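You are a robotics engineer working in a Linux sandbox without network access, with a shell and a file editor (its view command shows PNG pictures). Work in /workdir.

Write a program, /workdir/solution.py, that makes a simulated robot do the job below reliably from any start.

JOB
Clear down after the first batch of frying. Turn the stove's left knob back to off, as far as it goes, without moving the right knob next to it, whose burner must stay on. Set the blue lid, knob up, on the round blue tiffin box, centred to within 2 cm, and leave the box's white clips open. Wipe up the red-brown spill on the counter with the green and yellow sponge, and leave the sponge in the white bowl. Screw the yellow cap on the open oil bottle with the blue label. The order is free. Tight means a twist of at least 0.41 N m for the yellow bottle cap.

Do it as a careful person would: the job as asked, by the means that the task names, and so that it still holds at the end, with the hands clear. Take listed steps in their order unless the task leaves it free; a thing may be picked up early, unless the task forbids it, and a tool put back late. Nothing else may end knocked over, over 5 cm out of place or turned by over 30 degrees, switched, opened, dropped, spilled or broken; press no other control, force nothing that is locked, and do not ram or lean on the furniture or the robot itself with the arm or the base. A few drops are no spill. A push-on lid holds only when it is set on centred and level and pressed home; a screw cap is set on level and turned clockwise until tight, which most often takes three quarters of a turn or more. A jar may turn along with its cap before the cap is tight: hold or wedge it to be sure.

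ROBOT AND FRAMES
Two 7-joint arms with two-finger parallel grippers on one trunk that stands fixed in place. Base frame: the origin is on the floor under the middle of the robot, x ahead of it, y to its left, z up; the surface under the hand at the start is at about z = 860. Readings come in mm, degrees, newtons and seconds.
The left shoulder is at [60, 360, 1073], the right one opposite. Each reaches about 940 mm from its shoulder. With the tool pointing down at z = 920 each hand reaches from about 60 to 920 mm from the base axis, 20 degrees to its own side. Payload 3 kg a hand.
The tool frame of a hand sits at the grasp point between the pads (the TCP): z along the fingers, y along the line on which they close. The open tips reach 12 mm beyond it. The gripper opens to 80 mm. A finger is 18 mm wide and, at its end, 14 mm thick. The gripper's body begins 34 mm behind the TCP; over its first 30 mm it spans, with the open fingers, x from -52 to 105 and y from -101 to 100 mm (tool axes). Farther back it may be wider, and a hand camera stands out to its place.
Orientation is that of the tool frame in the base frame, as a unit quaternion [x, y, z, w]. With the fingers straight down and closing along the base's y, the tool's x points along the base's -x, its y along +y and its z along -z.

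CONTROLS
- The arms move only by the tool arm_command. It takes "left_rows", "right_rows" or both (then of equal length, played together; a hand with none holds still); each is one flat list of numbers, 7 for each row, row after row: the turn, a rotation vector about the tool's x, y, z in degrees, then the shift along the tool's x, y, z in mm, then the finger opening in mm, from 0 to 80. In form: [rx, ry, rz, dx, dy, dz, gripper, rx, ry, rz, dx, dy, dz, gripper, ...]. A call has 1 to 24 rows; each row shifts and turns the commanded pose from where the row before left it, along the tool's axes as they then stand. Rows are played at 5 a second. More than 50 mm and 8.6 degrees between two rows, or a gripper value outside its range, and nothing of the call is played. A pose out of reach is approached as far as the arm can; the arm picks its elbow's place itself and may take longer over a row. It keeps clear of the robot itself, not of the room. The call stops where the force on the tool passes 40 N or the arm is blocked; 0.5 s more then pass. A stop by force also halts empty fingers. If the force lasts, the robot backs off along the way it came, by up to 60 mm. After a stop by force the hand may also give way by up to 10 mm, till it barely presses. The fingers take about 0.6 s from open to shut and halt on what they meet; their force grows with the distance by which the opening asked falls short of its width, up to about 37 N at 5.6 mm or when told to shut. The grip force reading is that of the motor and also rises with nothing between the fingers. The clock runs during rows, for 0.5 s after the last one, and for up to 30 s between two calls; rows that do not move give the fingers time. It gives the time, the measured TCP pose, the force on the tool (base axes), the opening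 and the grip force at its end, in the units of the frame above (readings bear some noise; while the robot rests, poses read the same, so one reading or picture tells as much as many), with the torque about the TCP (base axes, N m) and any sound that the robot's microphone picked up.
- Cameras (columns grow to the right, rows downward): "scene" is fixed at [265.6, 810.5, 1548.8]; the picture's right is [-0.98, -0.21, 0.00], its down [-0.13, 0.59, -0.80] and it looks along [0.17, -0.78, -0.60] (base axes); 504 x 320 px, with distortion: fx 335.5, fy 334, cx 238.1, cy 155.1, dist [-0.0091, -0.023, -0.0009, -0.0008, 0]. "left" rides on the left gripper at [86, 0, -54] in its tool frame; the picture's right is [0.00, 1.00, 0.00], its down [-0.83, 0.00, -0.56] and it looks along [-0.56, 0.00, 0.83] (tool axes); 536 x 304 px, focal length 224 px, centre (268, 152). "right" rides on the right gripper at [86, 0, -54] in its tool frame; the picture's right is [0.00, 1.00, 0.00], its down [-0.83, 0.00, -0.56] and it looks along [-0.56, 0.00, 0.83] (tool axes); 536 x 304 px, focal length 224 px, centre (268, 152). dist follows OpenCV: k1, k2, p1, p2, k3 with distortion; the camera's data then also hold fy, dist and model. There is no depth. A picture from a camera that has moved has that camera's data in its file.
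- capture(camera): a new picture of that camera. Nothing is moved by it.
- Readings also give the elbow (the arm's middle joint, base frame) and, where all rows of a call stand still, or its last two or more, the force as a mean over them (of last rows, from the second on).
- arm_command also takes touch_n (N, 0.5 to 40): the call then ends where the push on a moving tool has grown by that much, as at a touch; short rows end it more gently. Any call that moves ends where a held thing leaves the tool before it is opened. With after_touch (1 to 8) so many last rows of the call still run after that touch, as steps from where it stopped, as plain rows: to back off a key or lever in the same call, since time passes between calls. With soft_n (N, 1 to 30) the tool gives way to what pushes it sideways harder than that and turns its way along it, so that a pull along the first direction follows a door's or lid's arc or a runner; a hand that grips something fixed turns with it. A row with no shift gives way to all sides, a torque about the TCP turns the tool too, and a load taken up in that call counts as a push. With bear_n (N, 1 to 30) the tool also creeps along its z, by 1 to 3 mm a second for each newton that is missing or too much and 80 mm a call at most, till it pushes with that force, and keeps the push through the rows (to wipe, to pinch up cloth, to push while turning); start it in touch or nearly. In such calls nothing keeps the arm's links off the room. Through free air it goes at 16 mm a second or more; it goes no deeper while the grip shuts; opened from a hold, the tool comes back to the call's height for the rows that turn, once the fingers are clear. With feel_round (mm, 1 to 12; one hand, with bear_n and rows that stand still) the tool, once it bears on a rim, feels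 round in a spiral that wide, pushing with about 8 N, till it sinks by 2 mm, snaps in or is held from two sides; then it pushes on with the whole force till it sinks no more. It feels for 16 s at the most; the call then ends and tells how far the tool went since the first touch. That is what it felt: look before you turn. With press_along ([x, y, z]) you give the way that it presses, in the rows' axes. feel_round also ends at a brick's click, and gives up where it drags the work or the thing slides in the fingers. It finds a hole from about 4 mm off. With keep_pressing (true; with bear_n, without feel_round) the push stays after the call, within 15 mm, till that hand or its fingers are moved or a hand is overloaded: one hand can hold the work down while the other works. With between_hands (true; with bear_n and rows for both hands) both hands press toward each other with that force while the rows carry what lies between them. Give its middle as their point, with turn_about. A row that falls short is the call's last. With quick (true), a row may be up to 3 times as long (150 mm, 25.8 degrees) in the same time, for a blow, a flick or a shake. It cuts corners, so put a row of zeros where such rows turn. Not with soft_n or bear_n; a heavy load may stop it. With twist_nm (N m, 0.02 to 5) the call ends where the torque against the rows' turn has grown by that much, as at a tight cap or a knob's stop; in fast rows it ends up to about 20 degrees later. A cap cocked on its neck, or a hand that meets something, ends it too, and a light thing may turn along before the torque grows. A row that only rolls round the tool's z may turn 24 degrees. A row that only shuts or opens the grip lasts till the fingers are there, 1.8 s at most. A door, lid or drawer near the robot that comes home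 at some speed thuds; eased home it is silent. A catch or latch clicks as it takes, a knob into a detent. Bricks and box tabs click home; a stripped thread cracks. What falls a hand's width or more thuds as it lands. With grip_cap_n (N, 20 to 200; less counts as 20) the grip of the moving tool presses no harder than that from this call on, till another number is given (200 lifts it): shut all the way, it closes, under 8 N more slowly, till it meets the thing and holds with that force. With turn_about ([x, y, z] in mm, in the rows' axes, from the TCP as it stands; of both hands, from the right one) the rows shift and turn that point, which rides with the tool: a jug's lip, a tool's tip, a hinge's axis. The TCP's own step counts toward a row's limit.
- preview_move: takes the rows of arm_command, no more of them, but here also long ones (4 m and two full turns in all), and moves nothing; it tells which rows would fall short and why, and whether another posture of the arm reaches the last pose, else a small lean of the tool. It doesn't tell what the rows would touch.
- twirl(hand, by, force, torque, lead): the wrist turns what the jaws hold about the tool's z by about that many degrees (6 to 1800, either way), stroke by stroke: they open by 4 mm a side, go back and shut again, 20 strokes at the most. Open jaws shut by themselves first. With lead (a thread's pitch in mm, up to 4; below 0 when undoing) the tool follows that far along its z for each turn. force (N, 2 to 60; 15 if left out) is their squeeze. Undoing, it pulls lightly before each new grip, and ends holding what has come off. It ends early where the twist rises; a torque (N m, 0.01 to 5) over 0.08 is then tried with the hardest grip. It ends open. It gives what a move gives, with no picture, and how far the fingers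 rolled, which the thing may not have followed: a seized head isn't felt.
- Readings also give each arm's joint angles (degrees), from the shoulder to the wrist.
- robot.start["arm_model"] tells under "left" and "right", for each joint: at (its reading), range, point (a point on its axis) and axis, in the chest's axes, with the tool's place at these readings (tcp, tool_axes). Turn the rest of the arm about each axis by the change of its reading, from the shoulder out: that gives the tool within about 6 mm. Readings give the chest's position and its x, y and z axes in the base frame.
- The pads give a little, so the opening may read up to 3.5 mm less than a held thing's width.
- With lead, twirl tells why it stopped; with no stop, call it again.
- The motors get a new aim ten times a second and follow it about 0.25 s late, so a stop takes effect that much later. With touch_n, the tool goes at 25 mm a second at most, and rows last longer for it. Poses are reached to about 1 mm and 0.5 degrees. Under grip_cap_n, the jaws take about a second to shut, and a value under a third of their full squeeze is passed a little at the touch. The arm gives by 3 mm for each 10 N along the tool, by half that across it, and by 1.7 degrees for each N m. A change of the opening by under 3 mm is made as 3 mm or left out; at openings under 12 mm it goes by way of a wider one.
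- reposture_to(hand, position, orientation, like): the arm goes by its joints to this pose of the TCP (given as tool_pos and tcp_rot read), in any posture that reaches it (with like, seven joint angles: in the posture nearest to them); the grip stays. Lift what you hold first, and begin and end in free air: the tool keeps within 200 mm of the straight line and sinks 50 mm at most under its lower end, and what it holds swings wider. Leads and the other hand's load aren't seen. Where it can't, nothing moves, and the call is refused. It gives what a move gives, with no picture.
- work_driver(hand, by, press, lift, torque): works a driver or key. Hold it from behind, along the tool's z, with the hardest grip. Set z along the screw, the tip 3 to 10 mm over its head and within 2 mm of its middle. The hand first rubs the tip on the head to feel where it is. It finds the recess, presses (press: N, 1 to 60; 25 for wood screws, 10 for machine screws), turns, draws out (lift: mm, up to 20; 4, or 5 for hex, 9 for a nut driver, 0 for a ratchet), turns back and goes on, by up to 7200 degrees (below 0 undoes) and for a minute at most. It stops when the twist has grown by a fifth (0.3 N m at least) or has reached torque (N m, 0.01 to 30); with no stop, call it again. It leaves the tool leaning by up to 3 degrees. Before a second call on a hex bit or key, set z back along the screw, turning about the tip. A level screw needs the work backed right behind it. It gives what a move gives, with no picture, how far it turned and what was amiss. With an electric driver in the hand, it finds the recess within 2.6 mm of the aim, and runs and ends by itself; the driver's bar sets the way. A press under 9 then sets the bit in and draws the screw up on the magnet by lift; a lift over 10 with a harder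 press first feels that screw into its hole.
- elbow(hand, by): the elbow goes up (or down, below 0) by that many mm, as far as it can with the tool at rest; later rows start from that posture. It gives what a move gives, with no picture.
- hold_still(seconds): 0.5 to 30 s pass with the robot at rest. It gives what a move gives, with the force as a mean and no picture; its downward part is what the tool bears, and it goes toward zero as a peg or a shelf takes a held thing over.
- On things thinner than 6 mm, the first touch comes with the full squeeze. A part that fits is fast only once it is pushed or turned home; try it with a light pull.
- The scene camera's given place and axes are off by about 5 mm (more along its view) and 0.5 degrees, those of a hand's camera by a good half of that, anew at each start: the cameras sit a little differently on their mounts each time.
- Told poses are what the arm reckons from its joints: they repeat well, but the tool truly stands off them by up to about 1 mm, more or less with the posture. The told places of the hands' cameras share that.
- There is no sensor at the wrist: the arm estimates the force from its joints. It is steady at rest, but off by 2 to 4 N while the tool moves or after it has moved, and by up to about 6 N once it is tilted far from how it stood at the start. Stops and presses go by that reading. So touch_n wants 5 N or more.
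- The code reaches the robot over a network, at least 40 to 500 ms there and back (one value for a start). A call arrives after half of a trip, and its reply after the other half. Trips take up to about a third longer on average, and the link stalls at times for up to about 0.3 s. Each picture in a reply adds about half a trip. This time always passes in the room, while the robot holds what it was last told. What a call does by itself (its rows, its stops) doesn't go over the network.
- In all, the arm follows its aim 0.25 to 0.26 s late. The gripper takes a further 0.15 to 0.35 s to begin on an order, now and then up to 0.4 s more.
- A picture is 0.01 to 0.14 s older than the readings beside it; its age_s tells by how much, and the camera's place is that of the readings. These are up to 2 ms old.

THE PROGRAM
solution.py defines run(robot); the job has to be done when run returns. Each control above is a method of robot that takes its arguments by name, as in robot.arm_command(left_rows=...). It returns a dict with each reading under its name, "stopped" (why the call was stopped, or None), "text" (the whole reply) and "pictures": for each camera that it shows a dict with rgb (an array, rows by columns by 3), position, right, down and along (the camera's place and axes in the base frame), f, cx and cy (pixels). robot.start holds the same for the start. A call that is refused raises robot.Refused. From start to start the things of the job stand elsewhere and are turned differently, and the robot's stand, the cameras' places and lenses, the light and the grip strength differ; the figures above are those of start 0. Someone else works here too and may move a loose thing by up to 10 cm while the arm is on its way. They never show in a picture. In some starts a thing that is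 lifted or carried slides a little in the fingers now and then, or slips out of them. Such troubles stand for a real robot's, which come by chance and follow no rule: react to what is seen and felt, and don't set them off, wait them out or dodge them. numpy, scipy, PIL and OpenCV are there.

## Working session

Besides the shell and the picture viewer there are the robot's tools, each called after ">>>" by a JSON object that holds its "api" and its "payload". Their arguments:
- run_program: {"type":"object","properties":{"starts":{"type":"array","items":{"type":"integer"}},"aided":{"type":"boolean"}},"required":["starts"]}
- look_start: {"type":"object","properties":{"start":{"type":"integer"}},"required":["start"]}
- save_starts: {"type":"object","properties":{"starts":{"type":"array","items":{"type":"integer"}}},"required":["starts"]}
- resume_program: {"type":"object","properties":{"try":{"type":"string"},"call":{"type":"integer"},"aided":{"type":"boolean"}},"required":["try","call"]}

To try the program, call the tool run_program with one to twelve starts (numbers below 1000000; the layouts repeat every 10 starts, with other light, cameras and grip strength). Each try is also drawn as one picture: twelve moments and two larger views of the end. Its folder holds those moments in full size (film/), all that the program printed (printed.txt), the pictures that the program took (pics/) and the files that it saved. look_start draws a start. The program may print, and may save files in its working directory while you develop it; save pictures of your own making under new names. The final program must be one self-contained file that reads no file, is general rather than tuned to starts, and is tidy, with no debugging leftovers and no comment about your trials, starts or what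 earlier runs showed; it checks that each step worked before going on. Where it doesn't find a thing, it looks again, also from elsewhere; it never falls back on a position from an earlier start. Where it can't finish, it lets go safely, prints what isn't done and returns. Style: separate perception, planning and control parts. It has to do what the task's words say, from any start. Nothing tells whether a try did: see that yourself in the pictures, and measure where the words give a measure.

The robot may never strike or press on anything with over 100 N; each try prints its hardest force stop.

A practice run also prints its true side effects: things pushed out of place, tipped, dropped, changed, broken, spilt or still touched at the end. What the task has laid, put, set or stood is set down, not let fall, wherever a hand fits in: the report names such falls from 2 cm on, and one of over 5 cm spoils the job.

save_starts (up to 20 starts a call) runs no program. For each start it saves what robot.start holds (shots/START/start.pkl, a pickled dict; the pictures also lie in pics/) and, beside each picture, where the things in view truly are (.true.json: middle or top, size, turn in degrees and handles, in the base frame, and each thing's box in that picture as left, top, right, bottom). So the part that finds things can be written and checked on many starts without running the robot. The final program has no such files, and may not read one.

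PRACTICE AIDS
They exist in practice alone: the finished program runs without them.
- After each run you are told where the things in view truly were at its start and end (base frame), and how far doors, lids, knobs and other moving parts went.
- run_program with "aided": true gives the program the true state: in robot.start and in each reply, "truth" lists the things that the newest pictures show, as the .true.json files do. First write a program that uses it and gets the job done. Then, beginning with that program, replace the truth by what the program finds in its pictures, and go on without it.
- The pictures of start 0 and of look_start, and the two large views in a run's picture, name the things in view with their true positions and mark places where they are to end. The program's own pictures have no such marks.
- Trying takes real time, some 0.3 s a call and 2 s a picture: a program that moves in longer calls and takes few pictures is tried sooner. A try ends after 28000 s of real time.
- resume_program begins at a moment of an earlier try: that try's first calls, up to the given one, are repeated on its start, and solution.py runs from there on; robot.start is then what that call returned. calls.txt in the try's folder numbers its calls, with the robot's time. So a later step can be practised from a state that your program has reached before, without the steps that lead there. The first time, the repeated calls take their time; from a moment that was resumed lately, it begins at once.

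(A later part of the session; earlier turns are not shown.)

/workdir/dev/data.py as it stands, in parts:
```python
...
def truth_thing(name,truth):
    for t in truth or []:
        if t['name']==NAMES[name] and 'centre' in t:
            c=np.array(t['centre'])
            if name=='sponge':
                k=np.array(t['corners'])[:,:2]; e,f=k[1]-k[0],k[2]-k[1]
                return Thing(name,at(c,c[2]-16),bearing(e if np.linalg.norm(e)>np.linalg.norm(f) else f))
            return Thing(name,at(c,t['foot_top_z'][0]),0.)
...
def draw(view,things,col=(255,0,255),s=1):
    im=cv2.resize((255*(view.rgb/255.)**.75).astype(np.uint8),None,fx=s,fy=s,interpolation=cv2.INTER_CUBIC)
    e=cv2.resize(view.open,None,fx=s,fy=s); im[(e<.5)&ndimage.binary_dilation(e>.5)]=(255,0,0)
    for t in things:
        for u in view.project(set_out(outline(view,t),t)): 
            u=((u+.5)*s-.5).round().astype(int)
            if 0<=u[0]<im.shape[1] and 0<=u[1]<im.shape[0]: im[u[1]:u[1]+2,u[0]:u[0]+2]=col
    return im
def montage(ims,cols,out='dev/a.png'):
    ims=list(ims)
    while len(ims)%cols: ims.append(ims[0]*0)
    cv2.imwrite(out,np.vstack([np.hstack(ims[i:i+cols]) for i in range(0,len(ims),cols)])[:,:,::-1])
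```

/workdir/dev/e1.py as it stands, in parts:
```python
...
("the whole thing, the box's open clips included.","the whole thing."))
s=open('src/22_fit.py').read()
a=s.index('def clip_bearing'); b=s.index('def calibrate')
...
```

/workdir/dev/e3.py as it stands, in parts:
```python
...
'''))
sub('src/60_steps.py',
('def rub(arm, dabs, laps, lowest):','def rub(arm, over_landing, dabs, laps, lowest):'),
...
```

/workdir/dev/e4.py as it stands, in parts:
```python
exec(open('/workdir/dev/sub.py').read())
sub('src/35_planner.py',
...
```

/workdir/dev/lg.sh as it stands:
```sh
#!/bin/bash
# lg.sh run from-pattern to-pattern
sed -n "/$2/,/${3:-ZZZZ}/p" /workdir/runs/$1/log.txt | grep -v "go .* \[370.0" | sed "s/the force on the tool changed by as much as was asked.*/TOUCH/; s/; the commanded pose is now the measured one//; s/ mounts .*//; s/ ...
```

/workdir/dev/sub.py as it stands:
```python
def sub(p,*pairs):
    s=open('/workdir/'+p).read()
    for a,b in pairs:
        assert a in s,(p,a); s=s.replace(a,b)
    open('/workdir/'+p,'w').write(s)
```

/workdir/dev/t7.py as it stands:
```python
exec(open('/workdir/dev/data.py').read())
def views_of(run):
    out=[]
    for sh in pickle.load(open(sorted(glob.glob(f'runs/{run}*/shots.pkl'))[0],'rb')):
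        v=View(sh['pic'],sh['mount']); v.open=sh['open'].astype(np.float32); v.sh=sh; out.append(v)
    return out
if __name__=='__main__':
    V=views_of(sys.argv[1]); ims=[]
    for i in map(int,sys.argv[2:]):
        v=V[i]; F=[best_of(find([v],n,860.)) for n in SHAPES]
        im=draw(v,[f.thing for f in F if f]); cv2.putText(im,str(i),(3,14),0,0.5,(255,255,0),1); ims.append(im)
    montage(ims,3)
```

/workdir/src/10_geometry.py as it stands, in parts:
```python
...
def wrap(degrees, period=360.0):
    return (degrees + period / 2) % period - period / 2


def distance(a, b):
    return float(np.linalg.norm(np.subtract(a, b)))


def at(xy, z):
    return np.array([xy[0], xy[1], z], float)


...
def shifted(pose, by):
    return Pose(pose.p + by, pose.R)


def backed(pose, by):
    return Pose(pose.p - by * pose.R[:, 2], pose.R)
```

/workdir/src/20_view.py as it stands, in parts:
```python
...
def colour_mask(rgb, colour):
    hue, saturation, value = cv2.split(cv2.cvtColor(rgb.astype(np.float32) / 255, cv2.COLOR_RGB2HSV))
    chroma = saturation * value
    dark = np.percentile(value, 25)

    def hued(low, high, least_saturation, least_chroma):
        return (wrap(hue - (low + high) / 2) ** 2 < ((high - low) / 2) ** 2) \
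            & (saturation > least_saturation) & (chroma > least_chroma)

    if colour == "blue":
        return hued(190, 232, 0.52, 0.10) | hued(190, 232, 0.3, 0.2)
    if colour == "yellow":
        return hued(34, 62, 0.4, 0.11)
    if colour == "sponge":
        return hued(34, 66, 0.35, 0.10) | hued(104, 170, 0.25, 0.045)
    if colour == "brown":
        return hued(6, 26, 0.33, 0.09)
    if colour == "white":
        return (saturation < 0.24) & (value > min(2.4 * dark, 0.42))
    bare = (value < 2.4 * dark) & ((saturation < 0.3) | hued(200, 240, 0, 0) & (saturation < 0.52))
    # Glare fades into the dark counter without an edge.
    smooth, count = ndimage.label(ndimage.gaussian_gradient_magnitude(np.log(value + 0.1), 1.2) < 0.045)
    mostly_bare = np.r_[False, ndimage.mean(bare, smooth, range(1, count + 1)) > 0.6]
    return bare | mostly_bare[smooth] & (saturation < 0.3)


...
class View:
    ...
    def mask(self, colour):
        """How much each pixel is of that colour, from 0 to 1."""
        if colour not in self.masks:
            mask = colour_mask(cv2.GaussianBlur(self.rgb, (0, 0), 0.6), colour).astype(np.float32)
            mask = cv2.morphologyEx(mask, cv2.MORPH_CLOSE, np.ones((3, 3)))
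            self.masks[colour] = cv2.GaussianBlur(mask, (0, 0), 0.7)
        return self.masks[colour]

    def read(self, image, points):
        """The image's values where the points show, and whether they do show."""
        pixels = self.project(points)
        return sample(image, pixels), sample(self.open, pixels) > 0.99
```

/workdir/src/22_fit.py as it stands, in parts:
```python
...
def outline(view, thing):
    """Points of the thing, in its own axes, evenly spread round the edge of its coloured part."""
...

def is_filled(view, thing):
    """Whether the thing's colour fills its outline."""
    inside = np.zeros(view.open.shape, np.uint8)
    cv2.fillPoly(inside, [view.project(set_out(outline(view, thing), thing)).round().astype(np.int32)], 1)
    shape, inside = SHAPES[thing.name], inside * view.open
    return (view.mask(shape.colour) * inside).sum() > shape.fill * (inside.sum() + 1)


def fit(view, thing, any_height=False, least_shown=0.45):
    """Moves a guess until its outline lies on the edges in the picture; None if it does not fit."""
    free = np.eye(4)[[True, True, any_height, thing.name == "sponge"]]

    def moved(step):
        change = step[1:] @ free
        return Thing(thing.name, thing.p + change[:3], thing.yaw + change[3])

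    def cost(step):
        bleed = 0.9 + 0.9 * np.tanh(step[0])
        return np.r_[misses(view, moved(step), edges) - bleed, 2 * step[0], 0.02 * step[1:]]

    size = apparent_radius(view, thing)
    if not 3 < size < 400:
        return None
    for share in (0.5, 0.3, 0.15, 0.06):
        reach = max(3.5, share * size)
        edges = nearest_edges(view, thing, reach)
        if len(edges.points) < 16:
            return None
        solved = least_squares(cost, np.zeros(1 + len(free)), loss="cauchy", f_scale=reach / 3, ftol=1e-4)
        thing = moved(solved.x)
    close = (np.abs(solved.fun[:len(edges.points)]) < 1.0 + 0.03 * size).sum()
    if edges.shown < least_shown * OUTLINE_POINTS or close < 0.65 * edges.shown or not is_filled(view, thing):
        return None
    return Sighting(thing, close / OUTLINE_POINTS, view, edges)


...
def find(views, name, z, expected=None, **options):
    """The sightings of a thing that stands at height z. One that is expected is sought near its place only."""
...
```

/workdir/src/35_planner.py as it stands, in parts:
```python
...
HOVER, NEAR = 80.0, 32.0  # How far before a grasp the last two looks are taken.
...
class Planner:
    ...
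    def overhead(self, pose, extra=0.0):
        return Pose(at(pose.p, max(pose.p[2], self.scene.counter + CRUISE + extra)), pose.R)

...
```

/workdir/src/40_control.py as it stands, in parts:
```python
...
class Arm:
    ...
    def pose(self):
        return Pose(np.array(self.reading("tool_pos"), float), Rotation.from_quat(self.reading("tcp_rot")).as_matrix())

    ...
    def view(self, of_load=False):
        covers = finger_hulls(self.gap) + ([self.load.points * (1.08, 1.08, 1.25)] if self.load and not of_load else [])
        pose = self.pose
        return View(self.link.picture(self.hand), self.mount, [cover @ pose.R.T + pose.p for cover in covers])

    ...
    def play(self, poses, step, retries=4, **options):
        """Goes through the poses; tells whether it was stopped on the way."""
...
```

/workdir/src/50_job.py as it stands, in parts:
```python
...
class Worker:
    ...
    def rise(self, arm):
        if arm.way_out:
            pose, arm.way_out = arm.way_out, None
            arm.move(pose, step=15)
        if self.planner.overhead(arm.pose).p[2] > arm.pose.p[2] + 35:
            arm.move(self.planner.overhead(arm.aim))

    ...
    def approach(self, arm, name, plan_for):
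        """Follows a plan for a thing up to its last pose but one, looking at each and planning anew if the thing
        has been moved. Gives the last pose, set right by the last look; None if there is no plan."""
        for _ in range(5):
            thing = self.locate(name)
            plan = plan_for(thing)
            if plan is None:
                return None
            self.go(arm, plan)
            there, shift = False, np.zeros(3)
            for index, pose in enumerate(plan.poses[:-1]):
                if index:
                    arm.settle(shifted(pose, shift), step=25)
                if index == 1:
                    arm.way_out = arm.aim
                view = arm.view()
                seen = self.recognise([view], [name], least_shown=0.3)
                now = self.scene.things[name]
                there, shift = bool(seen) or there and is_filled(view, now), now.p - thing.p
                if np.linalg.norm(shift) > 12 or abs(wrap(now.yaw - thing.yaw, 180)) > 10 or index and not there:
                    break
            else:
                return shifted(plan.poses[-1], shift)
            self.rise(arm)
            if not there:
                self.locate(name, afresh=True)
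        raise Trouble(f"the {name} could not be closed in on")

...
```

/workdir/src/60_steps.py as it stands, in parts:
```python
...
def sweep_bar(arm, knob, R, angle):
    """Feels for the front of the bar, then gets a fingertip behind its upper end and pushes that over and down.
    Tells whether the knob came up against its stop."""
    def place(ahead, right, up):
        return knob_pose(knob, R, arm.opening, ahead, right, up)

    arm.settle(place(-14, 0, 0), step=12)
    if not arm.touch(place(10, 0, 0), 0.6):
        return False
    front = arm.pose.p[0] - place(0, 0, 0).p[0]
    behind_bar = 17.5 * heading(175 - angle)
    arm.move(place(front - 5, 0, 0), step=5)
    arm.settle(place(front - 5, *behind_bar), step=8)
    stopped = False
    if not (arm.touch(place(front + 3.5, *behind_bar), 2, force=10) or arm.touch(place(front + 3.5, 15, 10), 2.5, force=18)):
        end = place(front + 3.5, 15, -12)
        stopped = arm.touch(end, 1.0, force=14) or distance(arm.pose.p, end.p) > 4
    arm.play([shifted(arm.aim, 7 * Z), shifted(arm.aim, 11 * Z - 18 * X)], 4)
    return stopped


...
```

```bash
cd /workdir && cat src/35_planner.py; cat dev/build.sh dev/hook.py dev/t24.py dev/t14.py dev/mk.sh dev/exp_knob.py
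```

```text
# ======================================================================================
# Planning: poses for each part of the job
# ======================================================================================

Plan = namedtuple("Plan", "poses joints merit")
Load = namedtuple("Load", "name offset points")
Grip = namedtuple("Grip", "height wide shut least_gap leans")

CRUISE = 265.0            # Height of the TCP over the counter at which a hand clears everything.
HOVER, NEAR = 80.0, 32.0  # How far before a grasp the last two looks are taken.
LEAST_CLEARANCE, FAIR_MERIT, AMPLE_CLEARANCE = 5.0, 9.0, 28.0
CLUTTER_HEIGHT, CLUTTER_FRINGE = 100.0, 45.0
LID_SEAT, CAP_SEAT, NECK_TOP, SPONGE_SEAT = 81.0, 193.0, 202.5, 19.0
GRIPS = {"lid": Grip(32.0, 60.0, 0.0, 22.0, (0, 10, -10, 20, -20, 28, -28)),
         "cap": Grip(14.5, 56.0, 0.0, 27.0, (0, 12, -12, 25, -25, 38, -38)),
         "sponge": Grip(24.0, 80.0, 32.0, 25.0, (0, 12, -12, 25, -25, 38, -38))}
SPONGE_SOLE = np.array([50.0, 26.0])  # Half the length and width of the sponge while the fingers pinch its waist.
SPONGE_BALLS = np.array([[x, y, -16, 16] for x in np.linspace(-37, 37, 7) for y in (-16, 0, 16)])
LAPS = np.array([size * np.clip(1.3 * heading(a), -1, 1) for size in (10, 20, 20) for a in range(0, 360, 45)] + [(0, 0)])


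class Scene:
    """What is known of the room."""

    def __init__(self, counter):
        self.counter = counter
        self.things = {}
        self.done_with = set()
        self.ground = np.empty((0, 2))
        self.spill, self.rubbed = None, False
        self.knob = None
        self.bare_room = self.clutter_room = WORKSPACE.room(np.zeros(WORKSPACE.xy.shape[:2], bool))

    def note(self, thing):
        self.things[thing.name] = thing
        self.ground = np.vstack([self.ground, bulk(thing)[::5, :2]])

    def put_away(self, name):
        self.things.pop(name, None)
        self.done_with.add(name)

    def levels(self, name):
        """The heights at which a thing may stand."""
        return [self.counter] + [self.counter + LID_SEAT] * (name == "lid")

    def allows(self, thing):
        """The lid is either on the box or beside it; the box's own blue wall can pass for a lid inside it."""
        if thing.name != "lid" or "box" not in self.things:
            return True
        return (distance(thing.p[:2], self.things["box"].p[:2]) < 90) == (thing.p[2] > self.counter + LID_SEAT / 2)


def held_as(thing, pose):
    return Load(thing.name, (thing.p - pose.p) @ pose.R, (bulk(thing) - pose.p) @ pose.R)


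def slid(load, by):
    """The load after it has slid up between the fingers."""
    return Load(load.name, load.offset - by * Z, load.points - by * Z)


def load_pose(load, p, R):
    """The pose of the hand that brings the foot of its load to p."""
    return Pose(p - R @ load.offset, R)


def nearest(arms, p):
    return min(arms, key=lambda arm: distance(arm.model.shoulder, p))


def yawed(R, steps=10):
    return [turn(Z, yaw) @ R for yaw in range(0, 360, steps)]


def thickest(stains):
    """A sample of the stains round the place where they lie thickest."""
    stains = stains[::1 + len(stains) // 150]
    near = cdist(stains, stains) < 55
    return stains[near[near.sum(1).argmax()]]


def dabbing(stains, spots, R):
    """Some of the spots for the sponge, such that each stain gets well under it. Also gives the share of the stains
    that stick out from under the first dab, and the share that all of them miss."""
    inside = (SPONGE_SOLE - np.abs((stains - spots[:, None]) @ R[:2, :2])).min(-1)
    soaked, left, dabs = np.clip(inside / 22, 0, 1), np.ones(len(stains)), []
    while not dabs or len(dabs) < 6 and (soaked * left).max() > 0.25:
        best = (soaked @ left ** 2).argmax()
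        dabs.append(best)
        left = left * (1 - soaked[best])
    return spots[dabs], (inside[dabs[0]] < 4).mean(), left.mean()


def rubbing(middle, spots, R):
    """The spots that come nearest to the laps round the middle."""
    return spots[cdist(middle + LAPS @ R[:2, :2].T, spots).argmin(1)]


def knob_pose(knob, R, gap, ahead, right, up):
    """The pose that brings the front edge of the right fingertip to that place, counted from the bar's front."""
    return Pose(knob + (ahead - BAR_STANDOFF, -right, up) - R @ (-9, -7 - gap / 2, 12), R)


class Planner:
    def __init__(self, scene):
        self.scene = scene

    def overhead(self, pose, extra=0.0):
        return Pose(at(pose.p, max(pose.p[2], self.scene.counter + CRUISE + extra)), pose.R)

    def clearance(self, balls, ignore=()):
        """Least distance between a set of balls, or each of several sets, and the things of the job."""
        return np.min([np.full(balls.shape[:-2], np.inf)]
                      + [post_clearance(balls, *post) for thing in self.scene.things.values()
                         if thing.name not in ignore for post in posts_of(thing)], axis=0)

    def clutter_clearance(self, balls):
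        """Like clearance, for other things, of which neither the edge nor the height is known well."""
        beside = WORKSPACE.lookup(self.scene.clutter_room, balls) - CLUTTER_FRINGE
        return float((np.maximum(beside, balls[:, 2] - self.scene.counter - CLUTTER_HEIGHT) - balls[:, 3]).min())

    def merit(self, body, fingers, ignore, other_arm=None):
        everything = np.vstack([body, fingers])
        clear = min(self.clearance(everything, ignore), 2 * ((body[:, 2] - body[:, 3]).min() - self.scene.counter))
        if other_arm is not None:
            clear = min(clear, (cdist(body[:, :3], other_arm[:, :3]) - body[:, 3:] - other_arm[:, 3]).min())
        if clear < LEAST_CLEARANCE:
            return -np.inf
        return min(clear, AMPLE_CLEARANCE) + 0.3 * min(self.clutter_clearance(everything) - 10, 0)

    def choose(self, arm, options, ignore=(), gap=80.0, swivels=(0, -15, 15, -30, 30, -50, 50)):
        """The best plan among options (penalty, poses): within reach, clear of things, and easy on the wrist."""
        fingers, other_arm, ranked, best = finger_balls(gap), arm.other.parked, [], None
        for penalty, poses in options:
            hands, tips = (np.vstack([placed(balls, pose) for pose in poses]) for balls in (HAND_BODY, fingers))
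            ranked.append((self.merit(hands, tips, ignore) - penalty, penalty, poses, hands, tips))
        ranked.sort(key=lambda entry: -entry[0])
        for bound, penalty, poses, hands, tips in ranked:
            for rank, swivel in enumerate(swivels):
                if bound - rank <= (best.merit if best else -np.inf):
                    break
                joints = arm.model.trace(poses, swivel)
                if joints is None:
                    continue
                strain = max(abs(q[6] - arm.model.limits[6].mean()) for q in joints) - 100
                merit = self.merit(np.vstack([hands, *map(arm.model.links, joints)]), tips, ignore, other_arm) \
                    - penalty - rank - 0.15 * max(strain, 0)
                if merit > (best.merit if best else -np.inf):
                    best = Plan(poses, joints, merit)
        return best

    def choose_loaded(self, arm, options, ignore=(), gap=None):
        """Like choose, for a hand that carries something and so keeps its elbow much as it is."""
        options = [(penalty + Rotation.from_matrix(arm.pose.R.T @ poses[0].R).magnitude(), poses)
                   for penalty, poses in options]
        return self.choose(arm, options, ignore, gap or GRIPS[arm.load.name].wide, arm.joints[2] * np.array([1, 0.5, 0]))

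    def reach(self, arm, pose):
        return self.choose(arm, [(0, [pose])])

    def lookout(self, arm, x=370.0, outward=310.0, height=430.0, yaw=0.0):
        """A pose from which the hand's camera overlooks the counter. The first one is the arm's resting place."""
        side = np.sign(arm.model.shoulder[1])
        return self.reach(arm, Pose(np.array([x, side * outward, self.scene.counter + height]), facing(yaw, -12)))

    def views_round(self, arm, thing):
        """Poses that show a thing from several sides, slants and heights."""
        sights = [(yaw, 0, CRUISE - 10) for yaw in (0, 270, 180, 90)] + [(0, 25, 290), (180, 25, 290), (0, -25, 290), (0, 0, 400)]
        poses = [backed(Pose(thing.p, facing(yaw, pitch)), back) for yaw, pitch, back in sights]
        return sorted(filter(None, (self.reach(arm, pose) for pose in poses)), key=lambda plan: -plan.joints[0][6])

    def view_over(self, arm, thing):
        """A pose from which the camera looks down on a thing."""
        return self.choose(arm, [(abs(yaw) / 30 + abs(pitch + 10), [Pose(thing.p + CRUISE * Z, facing(yaw, pitch))])
                                 for yaw in range(-60, 61, 30) for pitch in (-10, 0, 10)])

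    def carry(self, arm, pose, joints):
        """The way to a pose for a hand with a load, as low as the things on the counter allow."""
        start, load = arm.pose, specks(arm.load.points[::2])
        count = 2 + int(max(distance(start.p[:2], pose.p[:2]) / 25, np.abs(joints - arm.joints).max() / 7))
        postures = [arm.joints + t * (joints - arm.joints) for t in np.linspace(0, 1, count)]
        reached = [arm.model.forward(q)[0] for q in postures]
        axes = [start.R] + [r.R for r in reached[1:-1]] + [pose.R]
        for z in np.arange(min(start.p[2], pose.p[2]), self.scene.counter + CRUISE + 60, 20):
            way = [Pose(at(p, z), R) for p, R in zip(np.linspace(start.p, pose.p, count), axes)]
            balls = np.vstack([np.vstack([placed(np.vstack([HAND_BODY, load]), step),
                                          arm.model.links(q) + np.r_[step.p - r.p, 0]])
                               for step, q, r in zip(way, postures, reached)])
            if min(self.clearance(balls), self.clutter_clearance(balls) + 20) > 20:
                break
        return way + [pose]

    def stand_by(self, arm):
        """Where a hand with a load is out of the other's way."""
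        place = np.array([400.0, 330.0 * np.sign(arm.model.shoulder[1]), self.scene.counter + CRUISE + 40])
        return self.choose_loaded(arm, [(0, [Pose(place, R)]) for R in yawed(arm.pose.R)])

    def grasp(self, arm, thing, upright):
        """From above: overhead, hovering, near and round the thing."""
        grip = GRIPS[thing.name]
        yaws = (thing.yaw, thing.yaw + 180) if thing.name == "sponge" else range(0, 360, 10)
        options = []
        for yaw, pitch in itertools.product(yaws, (0,) if upright else grip.leans):
            R = facing(yaw, pitch)
            pose = backed(Pose(thing.p + (grip.height - 4 + 0.08 * abs(pitch)) * Z, R), 4)
            hover = backed(pose, HOVER)
            options.append((0.5 * abs(pitch) + abs(wrap(yaw)) / 90, [self.overhead(hover), hover, backed(pose, NEAR), pose]))
        return self.choose(arm, options, (thing.name,), grip.wide)

    def helper(self, arm, thing, upright):
        """The arm that had better set a thing on a freer spot before this one grasps it; None if there is no need."""
        direct = self.grasp(arm, thing, upright)
        if direct and direct.merit > FAIR_MERIT:
            return None
        ways = [(direct.merit + 6, None)] if direct else []
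        ways += [(plan.merit, helper) for helper in (arm, arm.other) if (plan := self.grasp(helper, thing, False))]
        return max(ways, key=lambda way: way[0], default=(0, None))[1]

    def put(self, arm, foot, ignore=(), hover=40.0):
        """To set the load down at foot, from above."""
        poses = [load_pose(arm.load, foot, R) for R in yawed(arm.pose.R)]
        return self.choose_loaded(arm, [(0, [shifted(pose, hover * Z), pose]) for pose in poses], ignore)

    def put_in_bowl(self, arm, bowl):
        """Like put, but the hand may lean to reach, and its body stays over the rim."""
        options = []
        for R, lean in itertools.product(yawed(arm.pose.R), (0, 10, -10, 20, -20, 28, -28)):
            pose = load_pose(arm.load, bowl.p + SPONGE_SEAT * Z, R @ turn(Y, lean))
            body = placed(HAND_BODY, pose)
            pose = shifted(pose, max(0, bowl.p[2] + height_of("bowl") + 6 - (body[:, 2] - body[:, 3]).min()) * Z)
            options.append((0.3 * abs(lean), [shifted(pose, 95 * Z), pose]))
        return self.choose_loaded(arm, options, ("bowl",))

    def put_aside(self, arm, taker):
        """To set the load on a bare spot among the things of the job, where the taker can grasp it upright."""
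        scene, name, best = self.scene, arm.load.name, None
        radius = radius_of(name)
        ground = cv2.convexHull(scene.ground.astype(np.float32))
        spots = [at(xy, scene.counter) for xy in WORKSPACE.xy[::7, ::7][scene.bare_room[::7, ::7] > radius + 12]
                 if cv2.pointPolygonTest(ground, tuple(xy), True) > radius]
        spots = [spot for spot in spots if self.clearance(np.array([[*spot, radius]])) > 25
                 and self.clearance(np.array([[*(spot + 60 * Z), 60]])) > 25]
        for spot in sorted(spots, key=lambda spot: distance(spot[:2], arm.pose.p[:2]))[:60]:
            plan = self.put(arm, spot)
            again = plan and self.grasp(taker, Thing(name, spot, bearing(plan.poses[-1].R[:, 0])), True)
            if again and (not best or min(plan.merit, again.merit) > best.merit):
                best = plan._replace(merit=min(plan.merit, again.merit))
                if best.merit > AMPLE_CLEARANCE - 9:
                    break
        return best

    def wipe(self, arm, stains):
        """Over the landing place, on each dab and along the laps; an empty hand is tried as if it held the sponge.

        The soft sponge may brush things and slip under the tip of a clip. It comes down and goes up at the landing
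        place, where no clip is over it."""
        stains, level = thickest(stains), Pose(GRIPS["sponge"].height * Z, facing())
        load = arm.load or held_as(Thing("sponge", np.zeros(3), 0.0), level)
        middle, hand = at(stains.mean(0), self.scene.counter), np.vstack([HAND_BODY, finger_balls(40)])
        grid = Chart((-55, -55), (56, 56), 5.0).xy.reshape(-1, 2)
        grid = grid[np.argsort(np.linalg.norm(grid, axis=1))]
        shifts = np.pad(grid, ((0, 0), (0, 2)))[:, None]
        options = []
        for R in yawed(level.R, 15):
            pose = load_pose(load, middle, R)
            room, sponge_room = (self.clearance(balls + shifts, ("sponge",))
                                 for balls in (placed(hand, pose), placed(SPONGE_BALLS, Pose(middle, R))))
            to_wipe, to_land = (grid[(room > 8) & (sponge_room > least)] for least in (-7, 7))
            if len(to_land):
                dabs, sticking_out, missed = dabbing(stains - middle[:2], to_wipe, R)
                spots = (to_land[cdist(dabs[:1], to_land).argmin()], *dabs, *rubbing(dabs.mean(0), to_wipe, R))
                landing, *poses = (shifted(pose, at(spot, 0)) for spot in spots)
                if missed < 0.8:
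                    options.append((50 * sticking_out + 80 * missed, [shifted(landing, 45 * Z), *poses]))
        if arm.load:
            return self.choose_loaded(arm, options, gap=40)
        return self.choose(arm, options, ("sponge",), 40, (0,))

    def wiper(self, arms, stains):
        """The arm that gets at the stains best, with the least setting aside of the sponge; None if neither does."""
        sponge, bowl = self.scene.things["sponge"], self.scene.things["bowl"]
        worth = {arm: plan.merit - 8 * (bool(self.helper(arm, sponge, True)) + (arm is not nearest(arms, bowl.p)))
                 for arm in arms if (plan := self.wipe(arm, stains))}
        return max(worth, key=worth.get, default=None)

    def hold_bottle(self, arm, bottle):
        """From the arm's own side, nearly level and with the camera on top."""
        inward = -90 * np.sign(arm.model.shoulder[1])
        options = []
        for off in range(-45, 46, 5):
            pose = backed(Pose(bottle.p + 103 * Z, facing(inward + off, 85, 180)), 6)
            before = backed(pose, 100)
            options.append((abs(off) / 15, [self.overhead(before, 60), before, backed(pose, 58), pose]))
        return self.choose(arm, options, ("bottle",))

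    def knob(self, arm, knob):
        """Overhead, before the panel, and at the ends of the finger's way round the bar; and the opening for it."""
        plans = []
        for gap in (80, 55, 35):
            options = []
            for yaw, pitch in itertools.product((0, -4, 5, 10), (42, 46, 38)):
                R = facing(yaw, pitch)
                before = knob_pose(knob, R, gap, -95, 10, 60)
                way = [knob_pose(knob, R, gap, *place) for place in ((-14, 0, 0), (4, -14, 10), (4, 16, -3))]
                options.append((abs(yaw) / 2 + abs(pitch - 42) + (80 - gap) / 15, [self.overhead(before, -20), before, *way]))
            plans.append((self.choose(arm, options, gap=gap, swivels=(-15, -5, -25, 5, 20)), gap))
        return max(plans, key=lambda entry: entry[0].merit if entry[0] else -np.inf)
cd /workdir; cat src/*.py dev/hook.py > solution.py
python - "$@" <<'P' >> solution.py
import sys,pickle
print('_MODEL =',repr(pickle.load(open('shots/0/start.pkl','rb'))['arm_model']))
for a in sys.argv[1:]: print(a)
P
python -m pyflakes solution.py 2>/dev/null | head; python -c "import ast;ast.parse(open('/workdir/solution.py').read())"


# ---- development hook ----
import pickle, os, time as _time, traceback
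_run, _log, _shots, _truth = run, open('log.txt', 'w'), [], {}
_NAMES = {'lid': 'tiffin lid', 'box': 'blue tiffin box', 'bottle': 'blue oil bottle', 'cap': 'yellow bottle cap', 'sponge': 'sponge', 'bowl': 'cereal bowl'}
_n = [0]
def _l(*a): print(*a, file=_log, flush=True)
def _r(v, k=1): return np.round(np.array(v, float), k).tolist()
def _see(reply):
    for t in reply.get('truth') or []: _truth[t['name']] = t
_call = Link.call
def _call2(self, control, **a):
    _n[0] += 1
    r = _call(self, control, **a); _see(r)
    h = a.get('hand') or ('left' if 'left_rows' in a else 'right')
    opts = {k: v for k, v in a.items() if k not in ('left_rows', 'right_rows', 'hand', 'position', 'orientation', 'like')}
    extra = ';'.join(l[:150] for l in r['text'].split('\n') if not l.startswith(('left_', 'right_', 'chest', 't:', 'left joints', 'right joints')))
    _l(f"{_n[0]} t{r['t']:.0f} {control[:5]} {h[0]} n{len(a.get(h + '_rows', [])) // 7}", opts or '', _r(r[h + '_tool_pos']), 'gap', r[h + '_finger_gap'], r[h + '_finger_force'], 'F', _r(r[h + '_wrist_force'], 0), 'q', [int(v) for v in r[h + '_joint angles']], extra)
    return r
Link.call = _call2
def _picture(self, camera):
    _n[0] += 1
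    r = self.robot.capture(camera=camera); _see(r)
    _shots.append(dict(n=_n[0], cam=camera, pic=r['pictures'][camera], truth=r.get('truth'), state={k: v for k, v in self.readings.items() if k not in ('pictures', 'text', 'truth', 'arm_model')}))
    _l(_n[0], 'shot', len(_shots) - 1, camera)
    return r['pictures'][camera]
Link.picture = _picture
_view = Arm.view
def _view2(self, *a, **k):
    v = _view(self, *a, **k); _shots[-1].update(mount=self.mount.copy(), load=self.load and tuple(self.load), open=v.open > 0.5); return v
Arm.view = _view2
def _err(thing):
    t = _truth.get(_NAMES[thing.name])
    if not t or 'centre' not in t: return ''
    c = np.array(t['centre'], float); c[2] = c[2] - 16 if thing.name == 'sponge' else t['foot_top_z'][0]
    return f'err {_r(thing.p - c)}'
_note = Scene.note
def _note2(self, thing):
    _l('   note', thing.name, _r(thing.p), round(thing.yaw), _err(thing)); _note(self, thing)
Scene.note = _note2
def _wrap(name, show):
    f = globals()[name]
    def g(*a, **k):
        r = f(*a, **k); _l('   ' + name, show(r)); return r
    globals()[name] = g
_wrap('calibrate', lambda r: (_r(r[0], 2), _r(r[1:], 2)))
_wrap('match_panel', lambda r: (round(float(r[0]), 2), r[1]))
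_wrap('bar_angle', str)
_wrap('find_spill', str)
_wrap('find_stains', lambda r: r if r is None else (len(r), _r(r.mean(0)) if len(r) else ''))
_wrap('lies_in_bowl', str)
_check = Worker.check_load
def _check2(self, arm):
    old = arm.load.offset; r = _check(self, arm); p = arm.pose
    _l('   check_load', r, _r(old), '->', _r(arm.load.offset), _err(Thing(arm.load.name, p.p + p.R @ arm.load.offset, 0))); return r
Worker.check_load = _check2
_go = Worker.go
def _go2(self, arm, plan):
    if plan: _l('   go', arm.hand, 'merit %.0f' % plan.merit, _r(plan.poses[-1].p), 'yaw %.0f tilt %.0f' % (wrap(bearing(plan.poses[-1].R[:, 1]) - 90), np.degrees(np.arccos(np.clip(-plan.poses[-1].R[2, 2], -1, 1)))), [int(v) for v in plan.joints[0]])
    return _go(self, arm, plan)
Worker.go = _go2
_travel = Arm.travel
def _travel2(self, pose, joints):
    P = _W[0].planner; q0 = self.joints
    c = min(P.clearance(np.vstack([placed(np.vstack([HAND_BODY, finger_balls(80)]), self.model.forward(q)[0]), self.model.links(q)])) for q in np.linspace(q0, joints, 15))
    if c < 35: _l('   TRAVEL clearance %.0f' % c)
    return _travel(self, pose, joints)
Arm.travel = _travel2
_W = []
def _step(what, f):
    def g(w):
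        _W[:] = [w]
        _l('=====', what, 'after call', _n[0], 'mounts', [_r(a.mount, 2) for a in w.arms], 'counter', _r(w.scene.counter))
        if _MOUNTS is not None and what.startswith('calib'):
            w.arms[0].mount, w.arms[1].mount = np.array(_MOUNTS); return
        try: f(w)
        except Trouble as t: _l('TROUBLE', t); raise
    return what, g
_MOUNTS, _ONLY, _FIRST = None, None, 0
def run(robot):
    _see(robot.start); _n[0] = _FIRST
    if 'arm_model' not in robot.start: robot.start['arm_model'] = _MODEL
    STEPS[:] = [_step(*s) for i, s in enumerate(STEPS) if _ONLY is None or i in _ONLY]
    t = _time.process_time()
    try: _run(robot)
    except Exception: traceback.print_exc(file=_log); print(traceback.format_exc()[-700:])
    finally:
        pickle.dump(_shots, open('shots.pkl', 'wb')); _log.flush(); print('calls', _n[0], 'cpu %.0f' % (_time.process_time() - t))
exec(open('/workdir/dev/t7.py').read().split("if __name__")[0])
V=views_of(sys.argv[1]); name=sys.argv[2]; p=np.array(eval(sys.argv[3]),float); ims=[]
for i in map(int,sys.argv[4:]):
    v=V[i]; t=Thing(name,p,0.); s=fit(v,t,least_shown=.3)
    print(i,s and (s.thing.p,s.support), 'filled',is_filled(v,t),'credible',is_credible(v,t))
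    ims+= [draw(v,[t]), np.dstack([(255*v.mask(c)).astype(np.uint8) for c in (SHAPES[name].colour,SHAPES[name].colour,'bare')])]
montage(ims,2)
# first-survey recognition over all runs
__name__='x'; exec(open('/workdir/dev/t7.py').read())
for run in sorted(sum((glob.glob(f'runs/{p}*') for p in sys.argv[1:]),[])):
    if not glob.glob(run+'/shots.pkl'): continue
    V=views_of(run[5:]); o=[]; t0=time.time()
    for n in SHAPES:
        tr=next((t for v in V[:20] if (t:=truth_thing(n,v.sh['truth']))),None)
        F=[best_of(find([v],n,860.)) for v in V[:2]]
        o.append(n+' '+'/'.join('-' if not f else '%.2f'%f.support+('' if not tr or distance(f.thing.p,tr.p)<15 else '!BAD') for f in F))
    print(run[5:],' | '.join(o),'%.1fs'%(time.time()-t0))
mk () 
{ 
    cat src/*.py dev/exp_knob.py > solution.py;
    python - "$1" <<'P' >> solution.py
import sys,pickle
print('_MODEL =',repr(pickle.load(open('shots/0/start.pkl','rb'))['arm_model'])); print('_EXP =',repr(sys.argv[1]))
P

}
def run(robot):
    robot.start.setdefault('arm_model', _MODEL)
    w = Worker(robot); arm = w.arms[0]
    def see(tag):
        for cam in ('left','scene'):
            b=[t for t in robot.capture(camera=cam).get('truth') or [] if t['name']=='left stove knob']
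            if b: print(tag,b[0]['now'],arm.pose.p.round(1),arm.reading('wrist_force')); return
        print(tag,'not in view')
    exec(_EXP)
```

```bash
cd /workdir && python dev/t14.py 03 > /tmp/t14_before.txt 2>&1; python - <<'P'
exec(open('/workdir/dev/sub.py').read())
sub('src/20_view.py',("        return hued(34, 62, 0.4, 0.11)\n","        return hued(34, 62, 0.4, 0.11) | hued(34, 62, 0.22, 0.2)\n"))
P
python dev/t24.py 033_start208 cap "(319.5,-30,860)" 46 47; python dev/t14.py 03 > /tmp/t14_after.txt 2>&1; paste <(awk -F'|' '{print substr($1,1,14), $4}' /tmp/t14_before.txt) <(awk -F'|' '{print $4}' /tmp/t14_after.txt)
```

```text
46 (array([319.3, -30.1, 860. ]), np.float64(1.0)) filled True credible True
47 (array([319.2, -31. , 860. ]), np.float64(1.0)) filled True credible True
032_start114 b  cap 1.00/1.00 	 cap 1.00/1.00 
032_start116 b  cap 1.00/- 	 cap 1.00/1.00 
032_start124 b  cap 1.00/1.00 	 cap 1.00/1.00 
032_start136 b  cap 1.00/0.78 	 cap 1.00/1.00 
032_start4 box  cap 1.00/1.00 	 cap 1.00/1.00 
033_start200 b  cap 1.00/1.00 	 cap 1.00/1.00 
033_start201 b  cap 1.00/- 	 cap 1.00/- 
033_start202 b  cap 1.00/- 	 cap 1.00/1.00 
033_start203 b  cap 1.00/- 	 cap 1.00/1.00 
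033_start204 b  cap 1.00/1.00 	 cap 1.00/1.00 
033_start205 b  cap 1.00/- 	 cap 1.00/- 
033_start206 b  cap 1.00/- 	 cap 1.00/1.00 
033_start207 b  cap 1.00/- 	 cap 1.00/0.89 
033_start208 b  cap 1.00/- 	 cap 1.00/1.00 
033_start209 b  cap 1.00/- 	 cap 1.00/1.00 
033_start210 b  cap 1.00/1.00 	 cap 1.00/1.00 
033_start211 b  cap 1.00/- 	 cap 1.00/- 
```

View /workdir/dev/a.png

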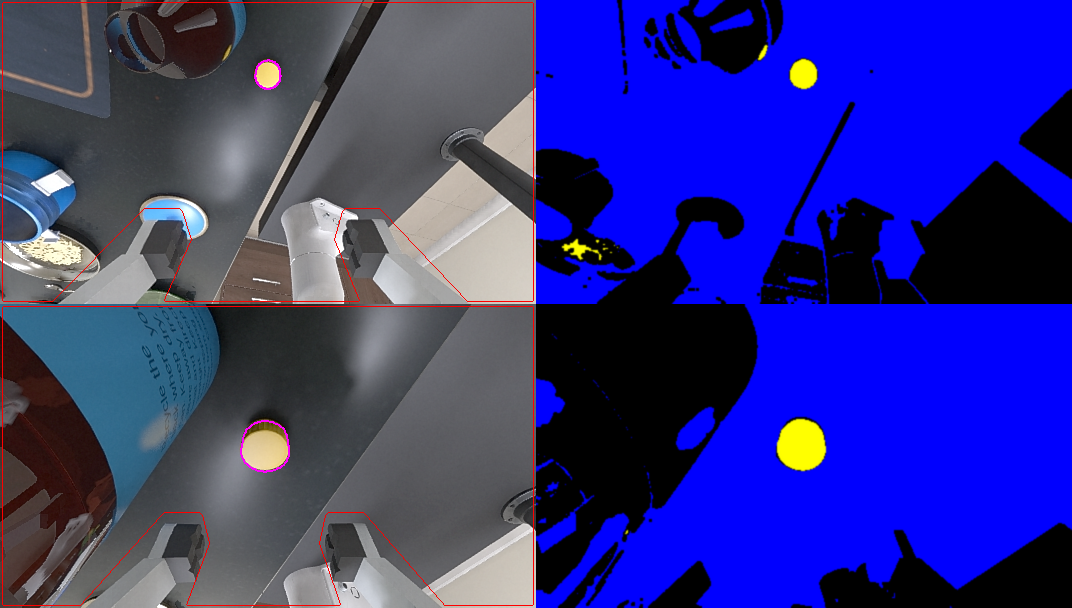

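```bash
cd /workdir && python - <<'P'
exec(open('/workdir/dev/sub.py').read())
sub('src/10_geometry.py',('''def at(xy, z):''','''def angle_between(R, other):
    return float(np.degrees(Rotation.from_matrix(R.T @ other).magnitude()))


def at(xy, z):'''))
sub('src/22_fit.py',('''def is_filled(view, thing):
    """Whether the thing's colour fills its outline."""''','''def filling(view, thing):
    """How well the thing's colour fills its outline; it is over 1 for a thing that shows as it should."""'''),
('''    return (view.mask(shape.colour) * inside).sum() > shape.fill * (inside.sum() + 1)''','''    return (view.mask(shape.colour) * inside).sum() / (shape.fill * (inside.sum() + 1))'''),
('or not is_filled(view, thing):','or filling(view, thing) < 1:'))
sub('src/35_planner.py',('''        self.knob = None
''','''        self.knob = None
        self.tried = []
'''),
('''    def levels(self, name):''','''    def misgivings(self, pose):
        """How much a grasp is like those that were tried at that place before, and so did not work."""
        return sum(max(15 - angle_between(pose.R, old.R) / 4, 0) for old in self.tried if distance(pose.p, old.p) < 20)

    def levels(self, name):'''),
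('''        options = [(penalty + Rotation.from_matrix(arm.pose.R.T @ poses[0].R).magnitude(), poses)
                   for penalty, poses in options]
''','''        options = [(penalty + angle_between(arm.pose.R, poses[0].R) / 57, poses) for penalty, poses in options]
'''),
('''            options.append((0.5 * abs(pitch) + abs(wrap(yaw)) / 90, [self.overhead(hover), hover, backed(pose, NEAR), pose]))
''','''            options.append((0.5 * abs(pitch) + abs(wrap(yaw)) / 90 + self.scene.misgivings(pose),
                            [self.overhead(hover), hover, backed(pose, NEAR), pose]))
'''),
('''            options.append((abs(off) / 15, [self.overhead(before, 60), before, backed(pose, 58), pose]))
''','''            options.append((abs(off) / 15 + self.scene.misgivings(pose),
                            [self.overhead(before, 60), before, backed(pose, 58), pose]))
'''))
sub('src/50_job.py',("there and is_filled(view, now), now.p","there and filling(view, now) > 0.6, now.p"),
('''            else:
                return shifted(plan.poses[-1], shift)
            self.rise(arm)
            if not there:
''','''            else:
                self.scene.tried.append(plan.poses[-1])
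                return shifted(plan.poses[-1], shift)
            self.rise(arm)
            if not there:
                self.scene.tried.append(plan.poses[-1])
'''))
P
grep -n is_filled src/*.py dev/*.py; sed -i "s/'filled',is_filled(v,t)/'filled',filling(v,t)/" dev/t24.py; ls runs | wc -l; (time python dev/t14.py 02 03 > /tmp/t14_all.txt) 2>&1 | tail -3; grep -c . /tmp/t14_all.txt; grep BAD /tmp/t14_all.txt; grep -E -- " -/-" /tmp/t14_all.txt
```

```text
dev/t24.py:5:    print(i,s and (s.thing.p,s.support), 'filled',is_filled(v,t),'credible',is_credible(v,t))
76
real	2m37.213s
user	2m35.126s
sys	0m2.044s
46
021_start1 box 0.80/0.57 | lid 0.91/0.69!BAD | bottle -/0.82 | cap 1.00/- | sponge 1.00/1.00 | bowl -/1.00 3.7s
024_start104 box 0.71/0.91 | lid 0.96/- | bottle -/0.89 | cap 1.00!BAD/1.00 | sponge 0.99/0.81 | bowl -/1.00 3.6s
024_start109 box 0.89/- | lid 0.98/- | bottle 0.88/0.85 | cap 1.00/1.00!BAD | sponge 1.00/0.99!BAD | bowl -/1.00 1.9s
020_start2 box -/- | lid -/- | bottle -/- | cap -/- | sponge -/- | bowl -/- 0.9s
022_start1 box -/- | lid -/- | bottle -/- | cap -/- | sponge -/- | bowl -/- 1.8s
```

```bash
cd /workdir && python - <<'P'
__name__='x'; exec(open('/workdir/dev/t7.py').read())
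ims=[]
for run,i,n in (('024_start104',0,'cap'),('024_start109',1,'cap'),('021_start1',1,'lid')):
    V=views_of(run); tr=next((t for v in V[:20] if (t:=truth_thing(n,v.sh['truth']))),None)
    F=find([V[i]],n,860.); print(run,tr,[(f.thing.p.round(),round(f.support,2)) for f in F], V[i].sh['n'])
    ims.append(draw(V[i],[f.thing for f in F]))
montage(ims,2)
P
```

```text
024_start104 Thing(name='cap', p=array([ 320., -130.,  860.]), yaw=0.0) [(array([ 316., -145.,  860.]), np.float64(1.0))] 3
024_start109 Thing(name='cap', p=array([320., -30., 860.]), yaw=0.0) [(array([317., -15., 860.]), np.float64(1.0))] 4
021_start1 Thing(name='lid', p=array([320., 211., 860.]), yaw=0.0) [(array([552., 228., 860.]), np.float64(0.69))] 4
```

View /workdir/dev/a.png

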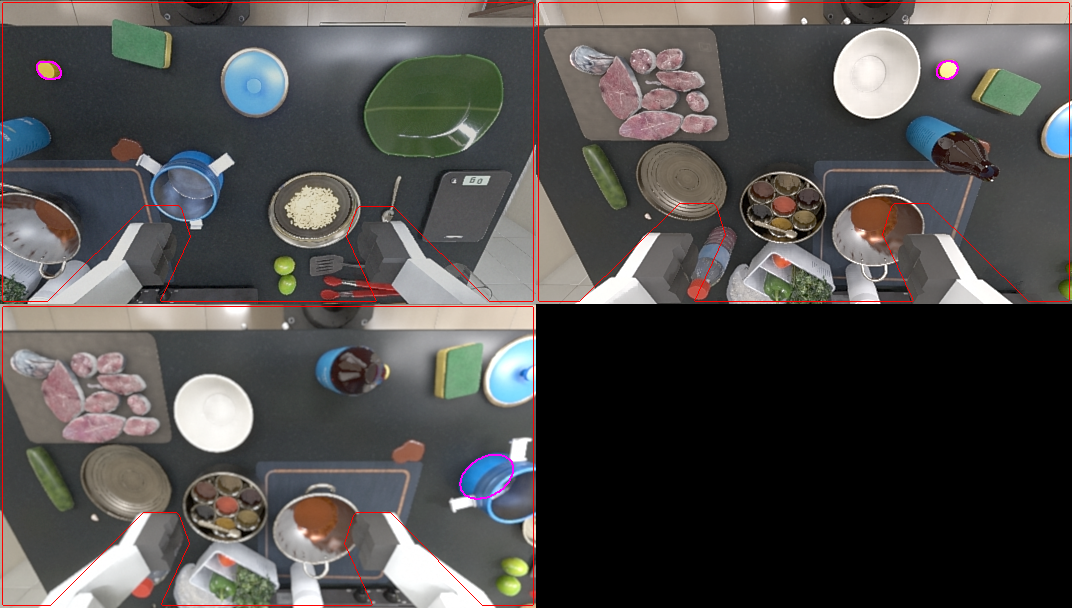

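```bash
cd /workdir && W=190 dev/lg.sh 033_start201 "= turn" "= wipe" | tail -18; W=190 dev/lg.sh 033_start208 "= turn" "= wipe" | tail -12; source dev/mk.sh; mk "see('x')
for d in (-2*Y,-2*Y,-2*Y,3*Z,4*Z,4*Z-18*X):
    arm.play([shifted(arm.aim,d)],4); see(str(d))"
```

```text
45 t83 l n6  [810.7,90.6,968.5] gap 79.9 0.1 F [3,-2,-0] q [35,39,-19,93,-22,10,45] 
46 shot 21 left
   match_panel (0.67,array([944.        , 54.5       ,906.64963548]))
   bar_angle 28.5
47 t87 l n9  [890.1,102,909.7] gap 79.9 0.2 F [1,-1,-1] q [25,58,-12,67,-17,15,37] 
48 t93 l n24 {'touch_n': 6.0} [903.8,101.8,909.1] gap 79.9 0.0 F [-2,-1,0] q [23,61,-10,61,-16,18,35] 
49 t95 l n16 {'touch_n': 6.0} [904,102.5,909.1] gap 79.9 0.1 F [-1,0,-1] q [23,61,-10,61,-16,17,34] stopped in row 5 (left hand): TOUCH
50 t96 l n2  [899.2,101.5,909.6] gap 79.9 0.0 F [2,-1,-2] q [24,60,-11,63,-16,17,36] 
51 t98 l n3  [898.8,115.8,918.4] gap 79.9 0.1 F [2,-2,-0] q [23,58,-11,66,-16,17,35] 
52 t99 l n5 {'touch_n': 10} [907.6,116,919.3] gap 79.9 0.0 F [1,-2,-1] q [22,60,-10,62,-16,18,34] 
53 t102 l n12 {'touch_n': 18} [908.3,86.1,918.8] gap 79.9 0.1 F [0,1,-0] q [24,63,-10,56,-15,22,35] 
54 t107 l n22 {'touch_n': 14} [906.4,84.3,909.1] gap 79.9 0.2 F [-2,-2,2] q [24,64,-10,57,-15,20,36] stopped in row 22 (left hand): TOUCH
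55 t110 l n7  [889.9,85.8,920] gap 79.9 0.0 F [1,-2,-1] q [26,58,-12,65,-16,18,38] 
56 t112 l n7  [811.1,90.5,967.4] gap 79.9 0.0 F [2,0,-0] q [35,39,-19,93,-21,10,44] 
57 shot 22 left
   match_panel (0.66,array([944.        , 54.5       ,906.64963548]))
   bar_angle 117.0
===== wipe up the spill after call 57
47 t86 l n24 {'touch_n': 6.0} [903.9,152,909.5] gap 79.8 0.0 F [-1,3,0] q [20,58,-9,66,-8,19,24] stopped in row 22 (left hand): TOUCH
48 t87 l n2  [899.3,152,909.2] gap 80.1 0.1 F [0,3,-0] q [20,57,-10,68,-8,18,25] 
49 t88 l n3  [899.5,165.9,919.5] gap 80.1 0.0 F [-0,3,-1] q [19,55,-9,70,-8,18,23] 
50 t90 l n5 {'touch_n': 10} [907.1,166.2,919.5] gap 80.1 0.0 F [-1,4,1] q [18,57,-8,66,-8,20,23] 
51 t93 l n12 {'touch_n': 18} [907.4,137.6,919.2] gap 79.8 0.0 F [-0,4,2] q [21,59,-9,62,-8,22,25] 
52 t98 l n22 {'touch_n': 14} [907,135.7,910.5] gap 80.1 0.0 F [-3,3,3] q [21,60,-9,63,-8,20,25] stopped in row 20 (left hand): TOUCH
53 t100 l n7  [889.8,137.6,920.8] gap 80.1 0.1 F [1,2,-0] q [23,54,-11,71,-9,18,27] 
54 t102 l n7  [810.8,141.7,968.9] gap 80.1 0.1 F [0,3,1] q [30,36,-16,96,-12,12,31] 
55 shot 21 left
   match_panel (0.69,array([944.        ,105.        ,906.01868784]))
   bar_angle 118.5
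===== wipe up the spill after call 55
```

>>> {"api": "resume_program", "payload": {"try": "runs/033_start201", "call": 54, "aided": true}}

```text
start 201: the program ran to its end; ended at 116 s after 13 calls; force stops 0; side effects: sponge was laid on the spill, not wiped over it; picture: runs/035_start201/film.png
truly, at the start (base frame, mm): left stove knob middle [934.0, 55.0, 906.0], turned to 90.0 degrees (shut 0.0, open 170.0); tiffin lid middle [320.0, 211.0, 879.0], turned 171.0 degrees; blue tiffin box middle [570.0, 243.0, 903.0], turned 57.0 degrees; sponge middle [318.0, 76.0, 876.0]; mixing bowl top [396.0, -414.0, 868.0], turned 163.0 degrees; blue oil bottle middle [314.0, -173.0, 961.0], turned 41.0 degrees; right stove knob middle [934.0, -35.0, 906.0], turned to 90.0 degrees (shut 0.0, open 170.0); back tiffin clip middle [471.0, 235.0, 906.0], turned to 100.0 degrees (shut 0.0, open 100.0); front tiffin clip middle [615.0, 154.0, 906.0], turned to 100.0 degrees (shut 0.0, open 100.0); kadai pan middle [674.0, -190.0, 908.0], turned -90.0 degrees; side tiffin clip middle [619.0, 330.0, 906.0], turned to 100.0 degrees (shut 0.0, open 100.0); mustard cup middle [602.0, -351.0, 885.0], turned -90.0 degrees; cumin cup middle [562.0, -400.0, 885.0], turned -90.0 degrees; coriander cup middle [663.0, -361.0, 885.0], turned -90.0 degrees; chilli cup middle [624.0, -409.0, 885.0], turned -90.0 degrees; round spice box middle [624.0, -409.0, 890.0], turned -90.0 degrees
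truly, at the end (base frame, mm): left stove knob middle [934.0, 55.0, 906.0], turned to -0.0 degrees (shut 0.0, open 170.0); tiffin lid middle [320.0, 211.0, 879.0], turned 171.0 degrees; blue tiffin box middle [570.0, 243.0, 903.0], turned 57.0 degrees; sponge middle [318.0, 76.0, 876.0]; mixing bowl top [396.0, -414.0, 868.0], turned 163.0 degrees; blue oil bottle middle [314.0, -173.0, 961.0], turned 41.0 degrees; right stove knob middle [934.0, -35.0, 906.0], turned to 90.0 degrees (shut 0.0, open 170.0); left pan support middle [1078.0, 215.0, 952.0], turned -90.0 degrees; blue work mat middle [734.0, -133.0, 861.0], turned -90.0 degrees; front tiffin clip middle [615.0, 154.0, 906.0], turned to 100.0 degrees (shut 0.0, open 100.0); white salt jar middle [879.0, -206.0, 917.0], turned -90.0 degrees; salt jar lid middle [879.0, -206.0, 967.0], turned -90.0 degrees; black tawa pan middle [1054.0, -151.0, 993.0], turned 75.0 degrees; lime middle [850.0, 410.0, 883.0], turned -90.0 degrees; lime middle [925.0, 420.0, 883.0], turned -30.0 degrees; kadai pan middle [674.0, -190.0, 908.0], turned -90.0 degrees
truly, parts that move: left stove knob turns from 0 (shut) to 170 (open) degrees: 90 at the start, -0 to 90 on the way, -0 at the end; right stove knob turns from 0 (shut) to 170 (open) degrees: 90 at the start, 90 to 90 on the way, 90 at the end; back tiffin clip turns from 0 (shut) to 100 (open) degrees: 100 at the start, 100 to 100 on the way, 100 at the end; front tiffin clip turns from 0 (shut) to 100 (open) degrees: 100 at the start, 100 to 100 on the way, 100 at the end; side tiffin clip turns from 0 (shut) to 100 (open) degrees: 100 at the start, 100 to 100 on the way, 100 at the end
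x -0.0 [906.4  84.3 909.2] [-1.8, -2.1, 2.3]
[-0. -2. -0.] -0.0 [906.8  83.5 909.1] [-4.6, -0.6, 2.5]
[-0. -2. -0.] -0.0 [906.8  81.9 908.5] [0.0, -0.4, 1.4]
[-0. -2. -0.] -0.0 [907.2  79.8 908.4] [2.4, -0.6, -0.6]
[0. 0. 3.] -0.0 [907.3  79.8 911.1] [2.8, -1.4, -1.4]
[0. 0. 4.] -0.0 [907.3  80.1 915.3] [2.3, -1.4, -1.8]
[-18.   0.   4.] -0.0 [889.7  79.6 919.5] [2.5, -0.4, -0.9]
```

```bash
cd /workdir && python - <<'P'
exec(open('/workdir/dev/sub.py').read())
sub('src/60_steps.py',('''    arm.play([shifted(arm.aim, 7 * Z), shifted(arm.aim, 11 * Z - 18 * X)], 4)
''','''    # The finger may have slid down beside the bar's end, and would drag it back if it went straight up.
    arm.play([shifted(arm.aim, by) for by in ((0, -6, 0), (0, -6, 7), (-18, -6, 11))], 3)
'''))
P
source dev/mk.sh; mk "see('x')
arm.play([shifted(arm.aim, by) for by in ((0, -6, 0), (0, -6, 7), (-18, -6, 11))], 3); see('y')"
```

```text
(no output)
```

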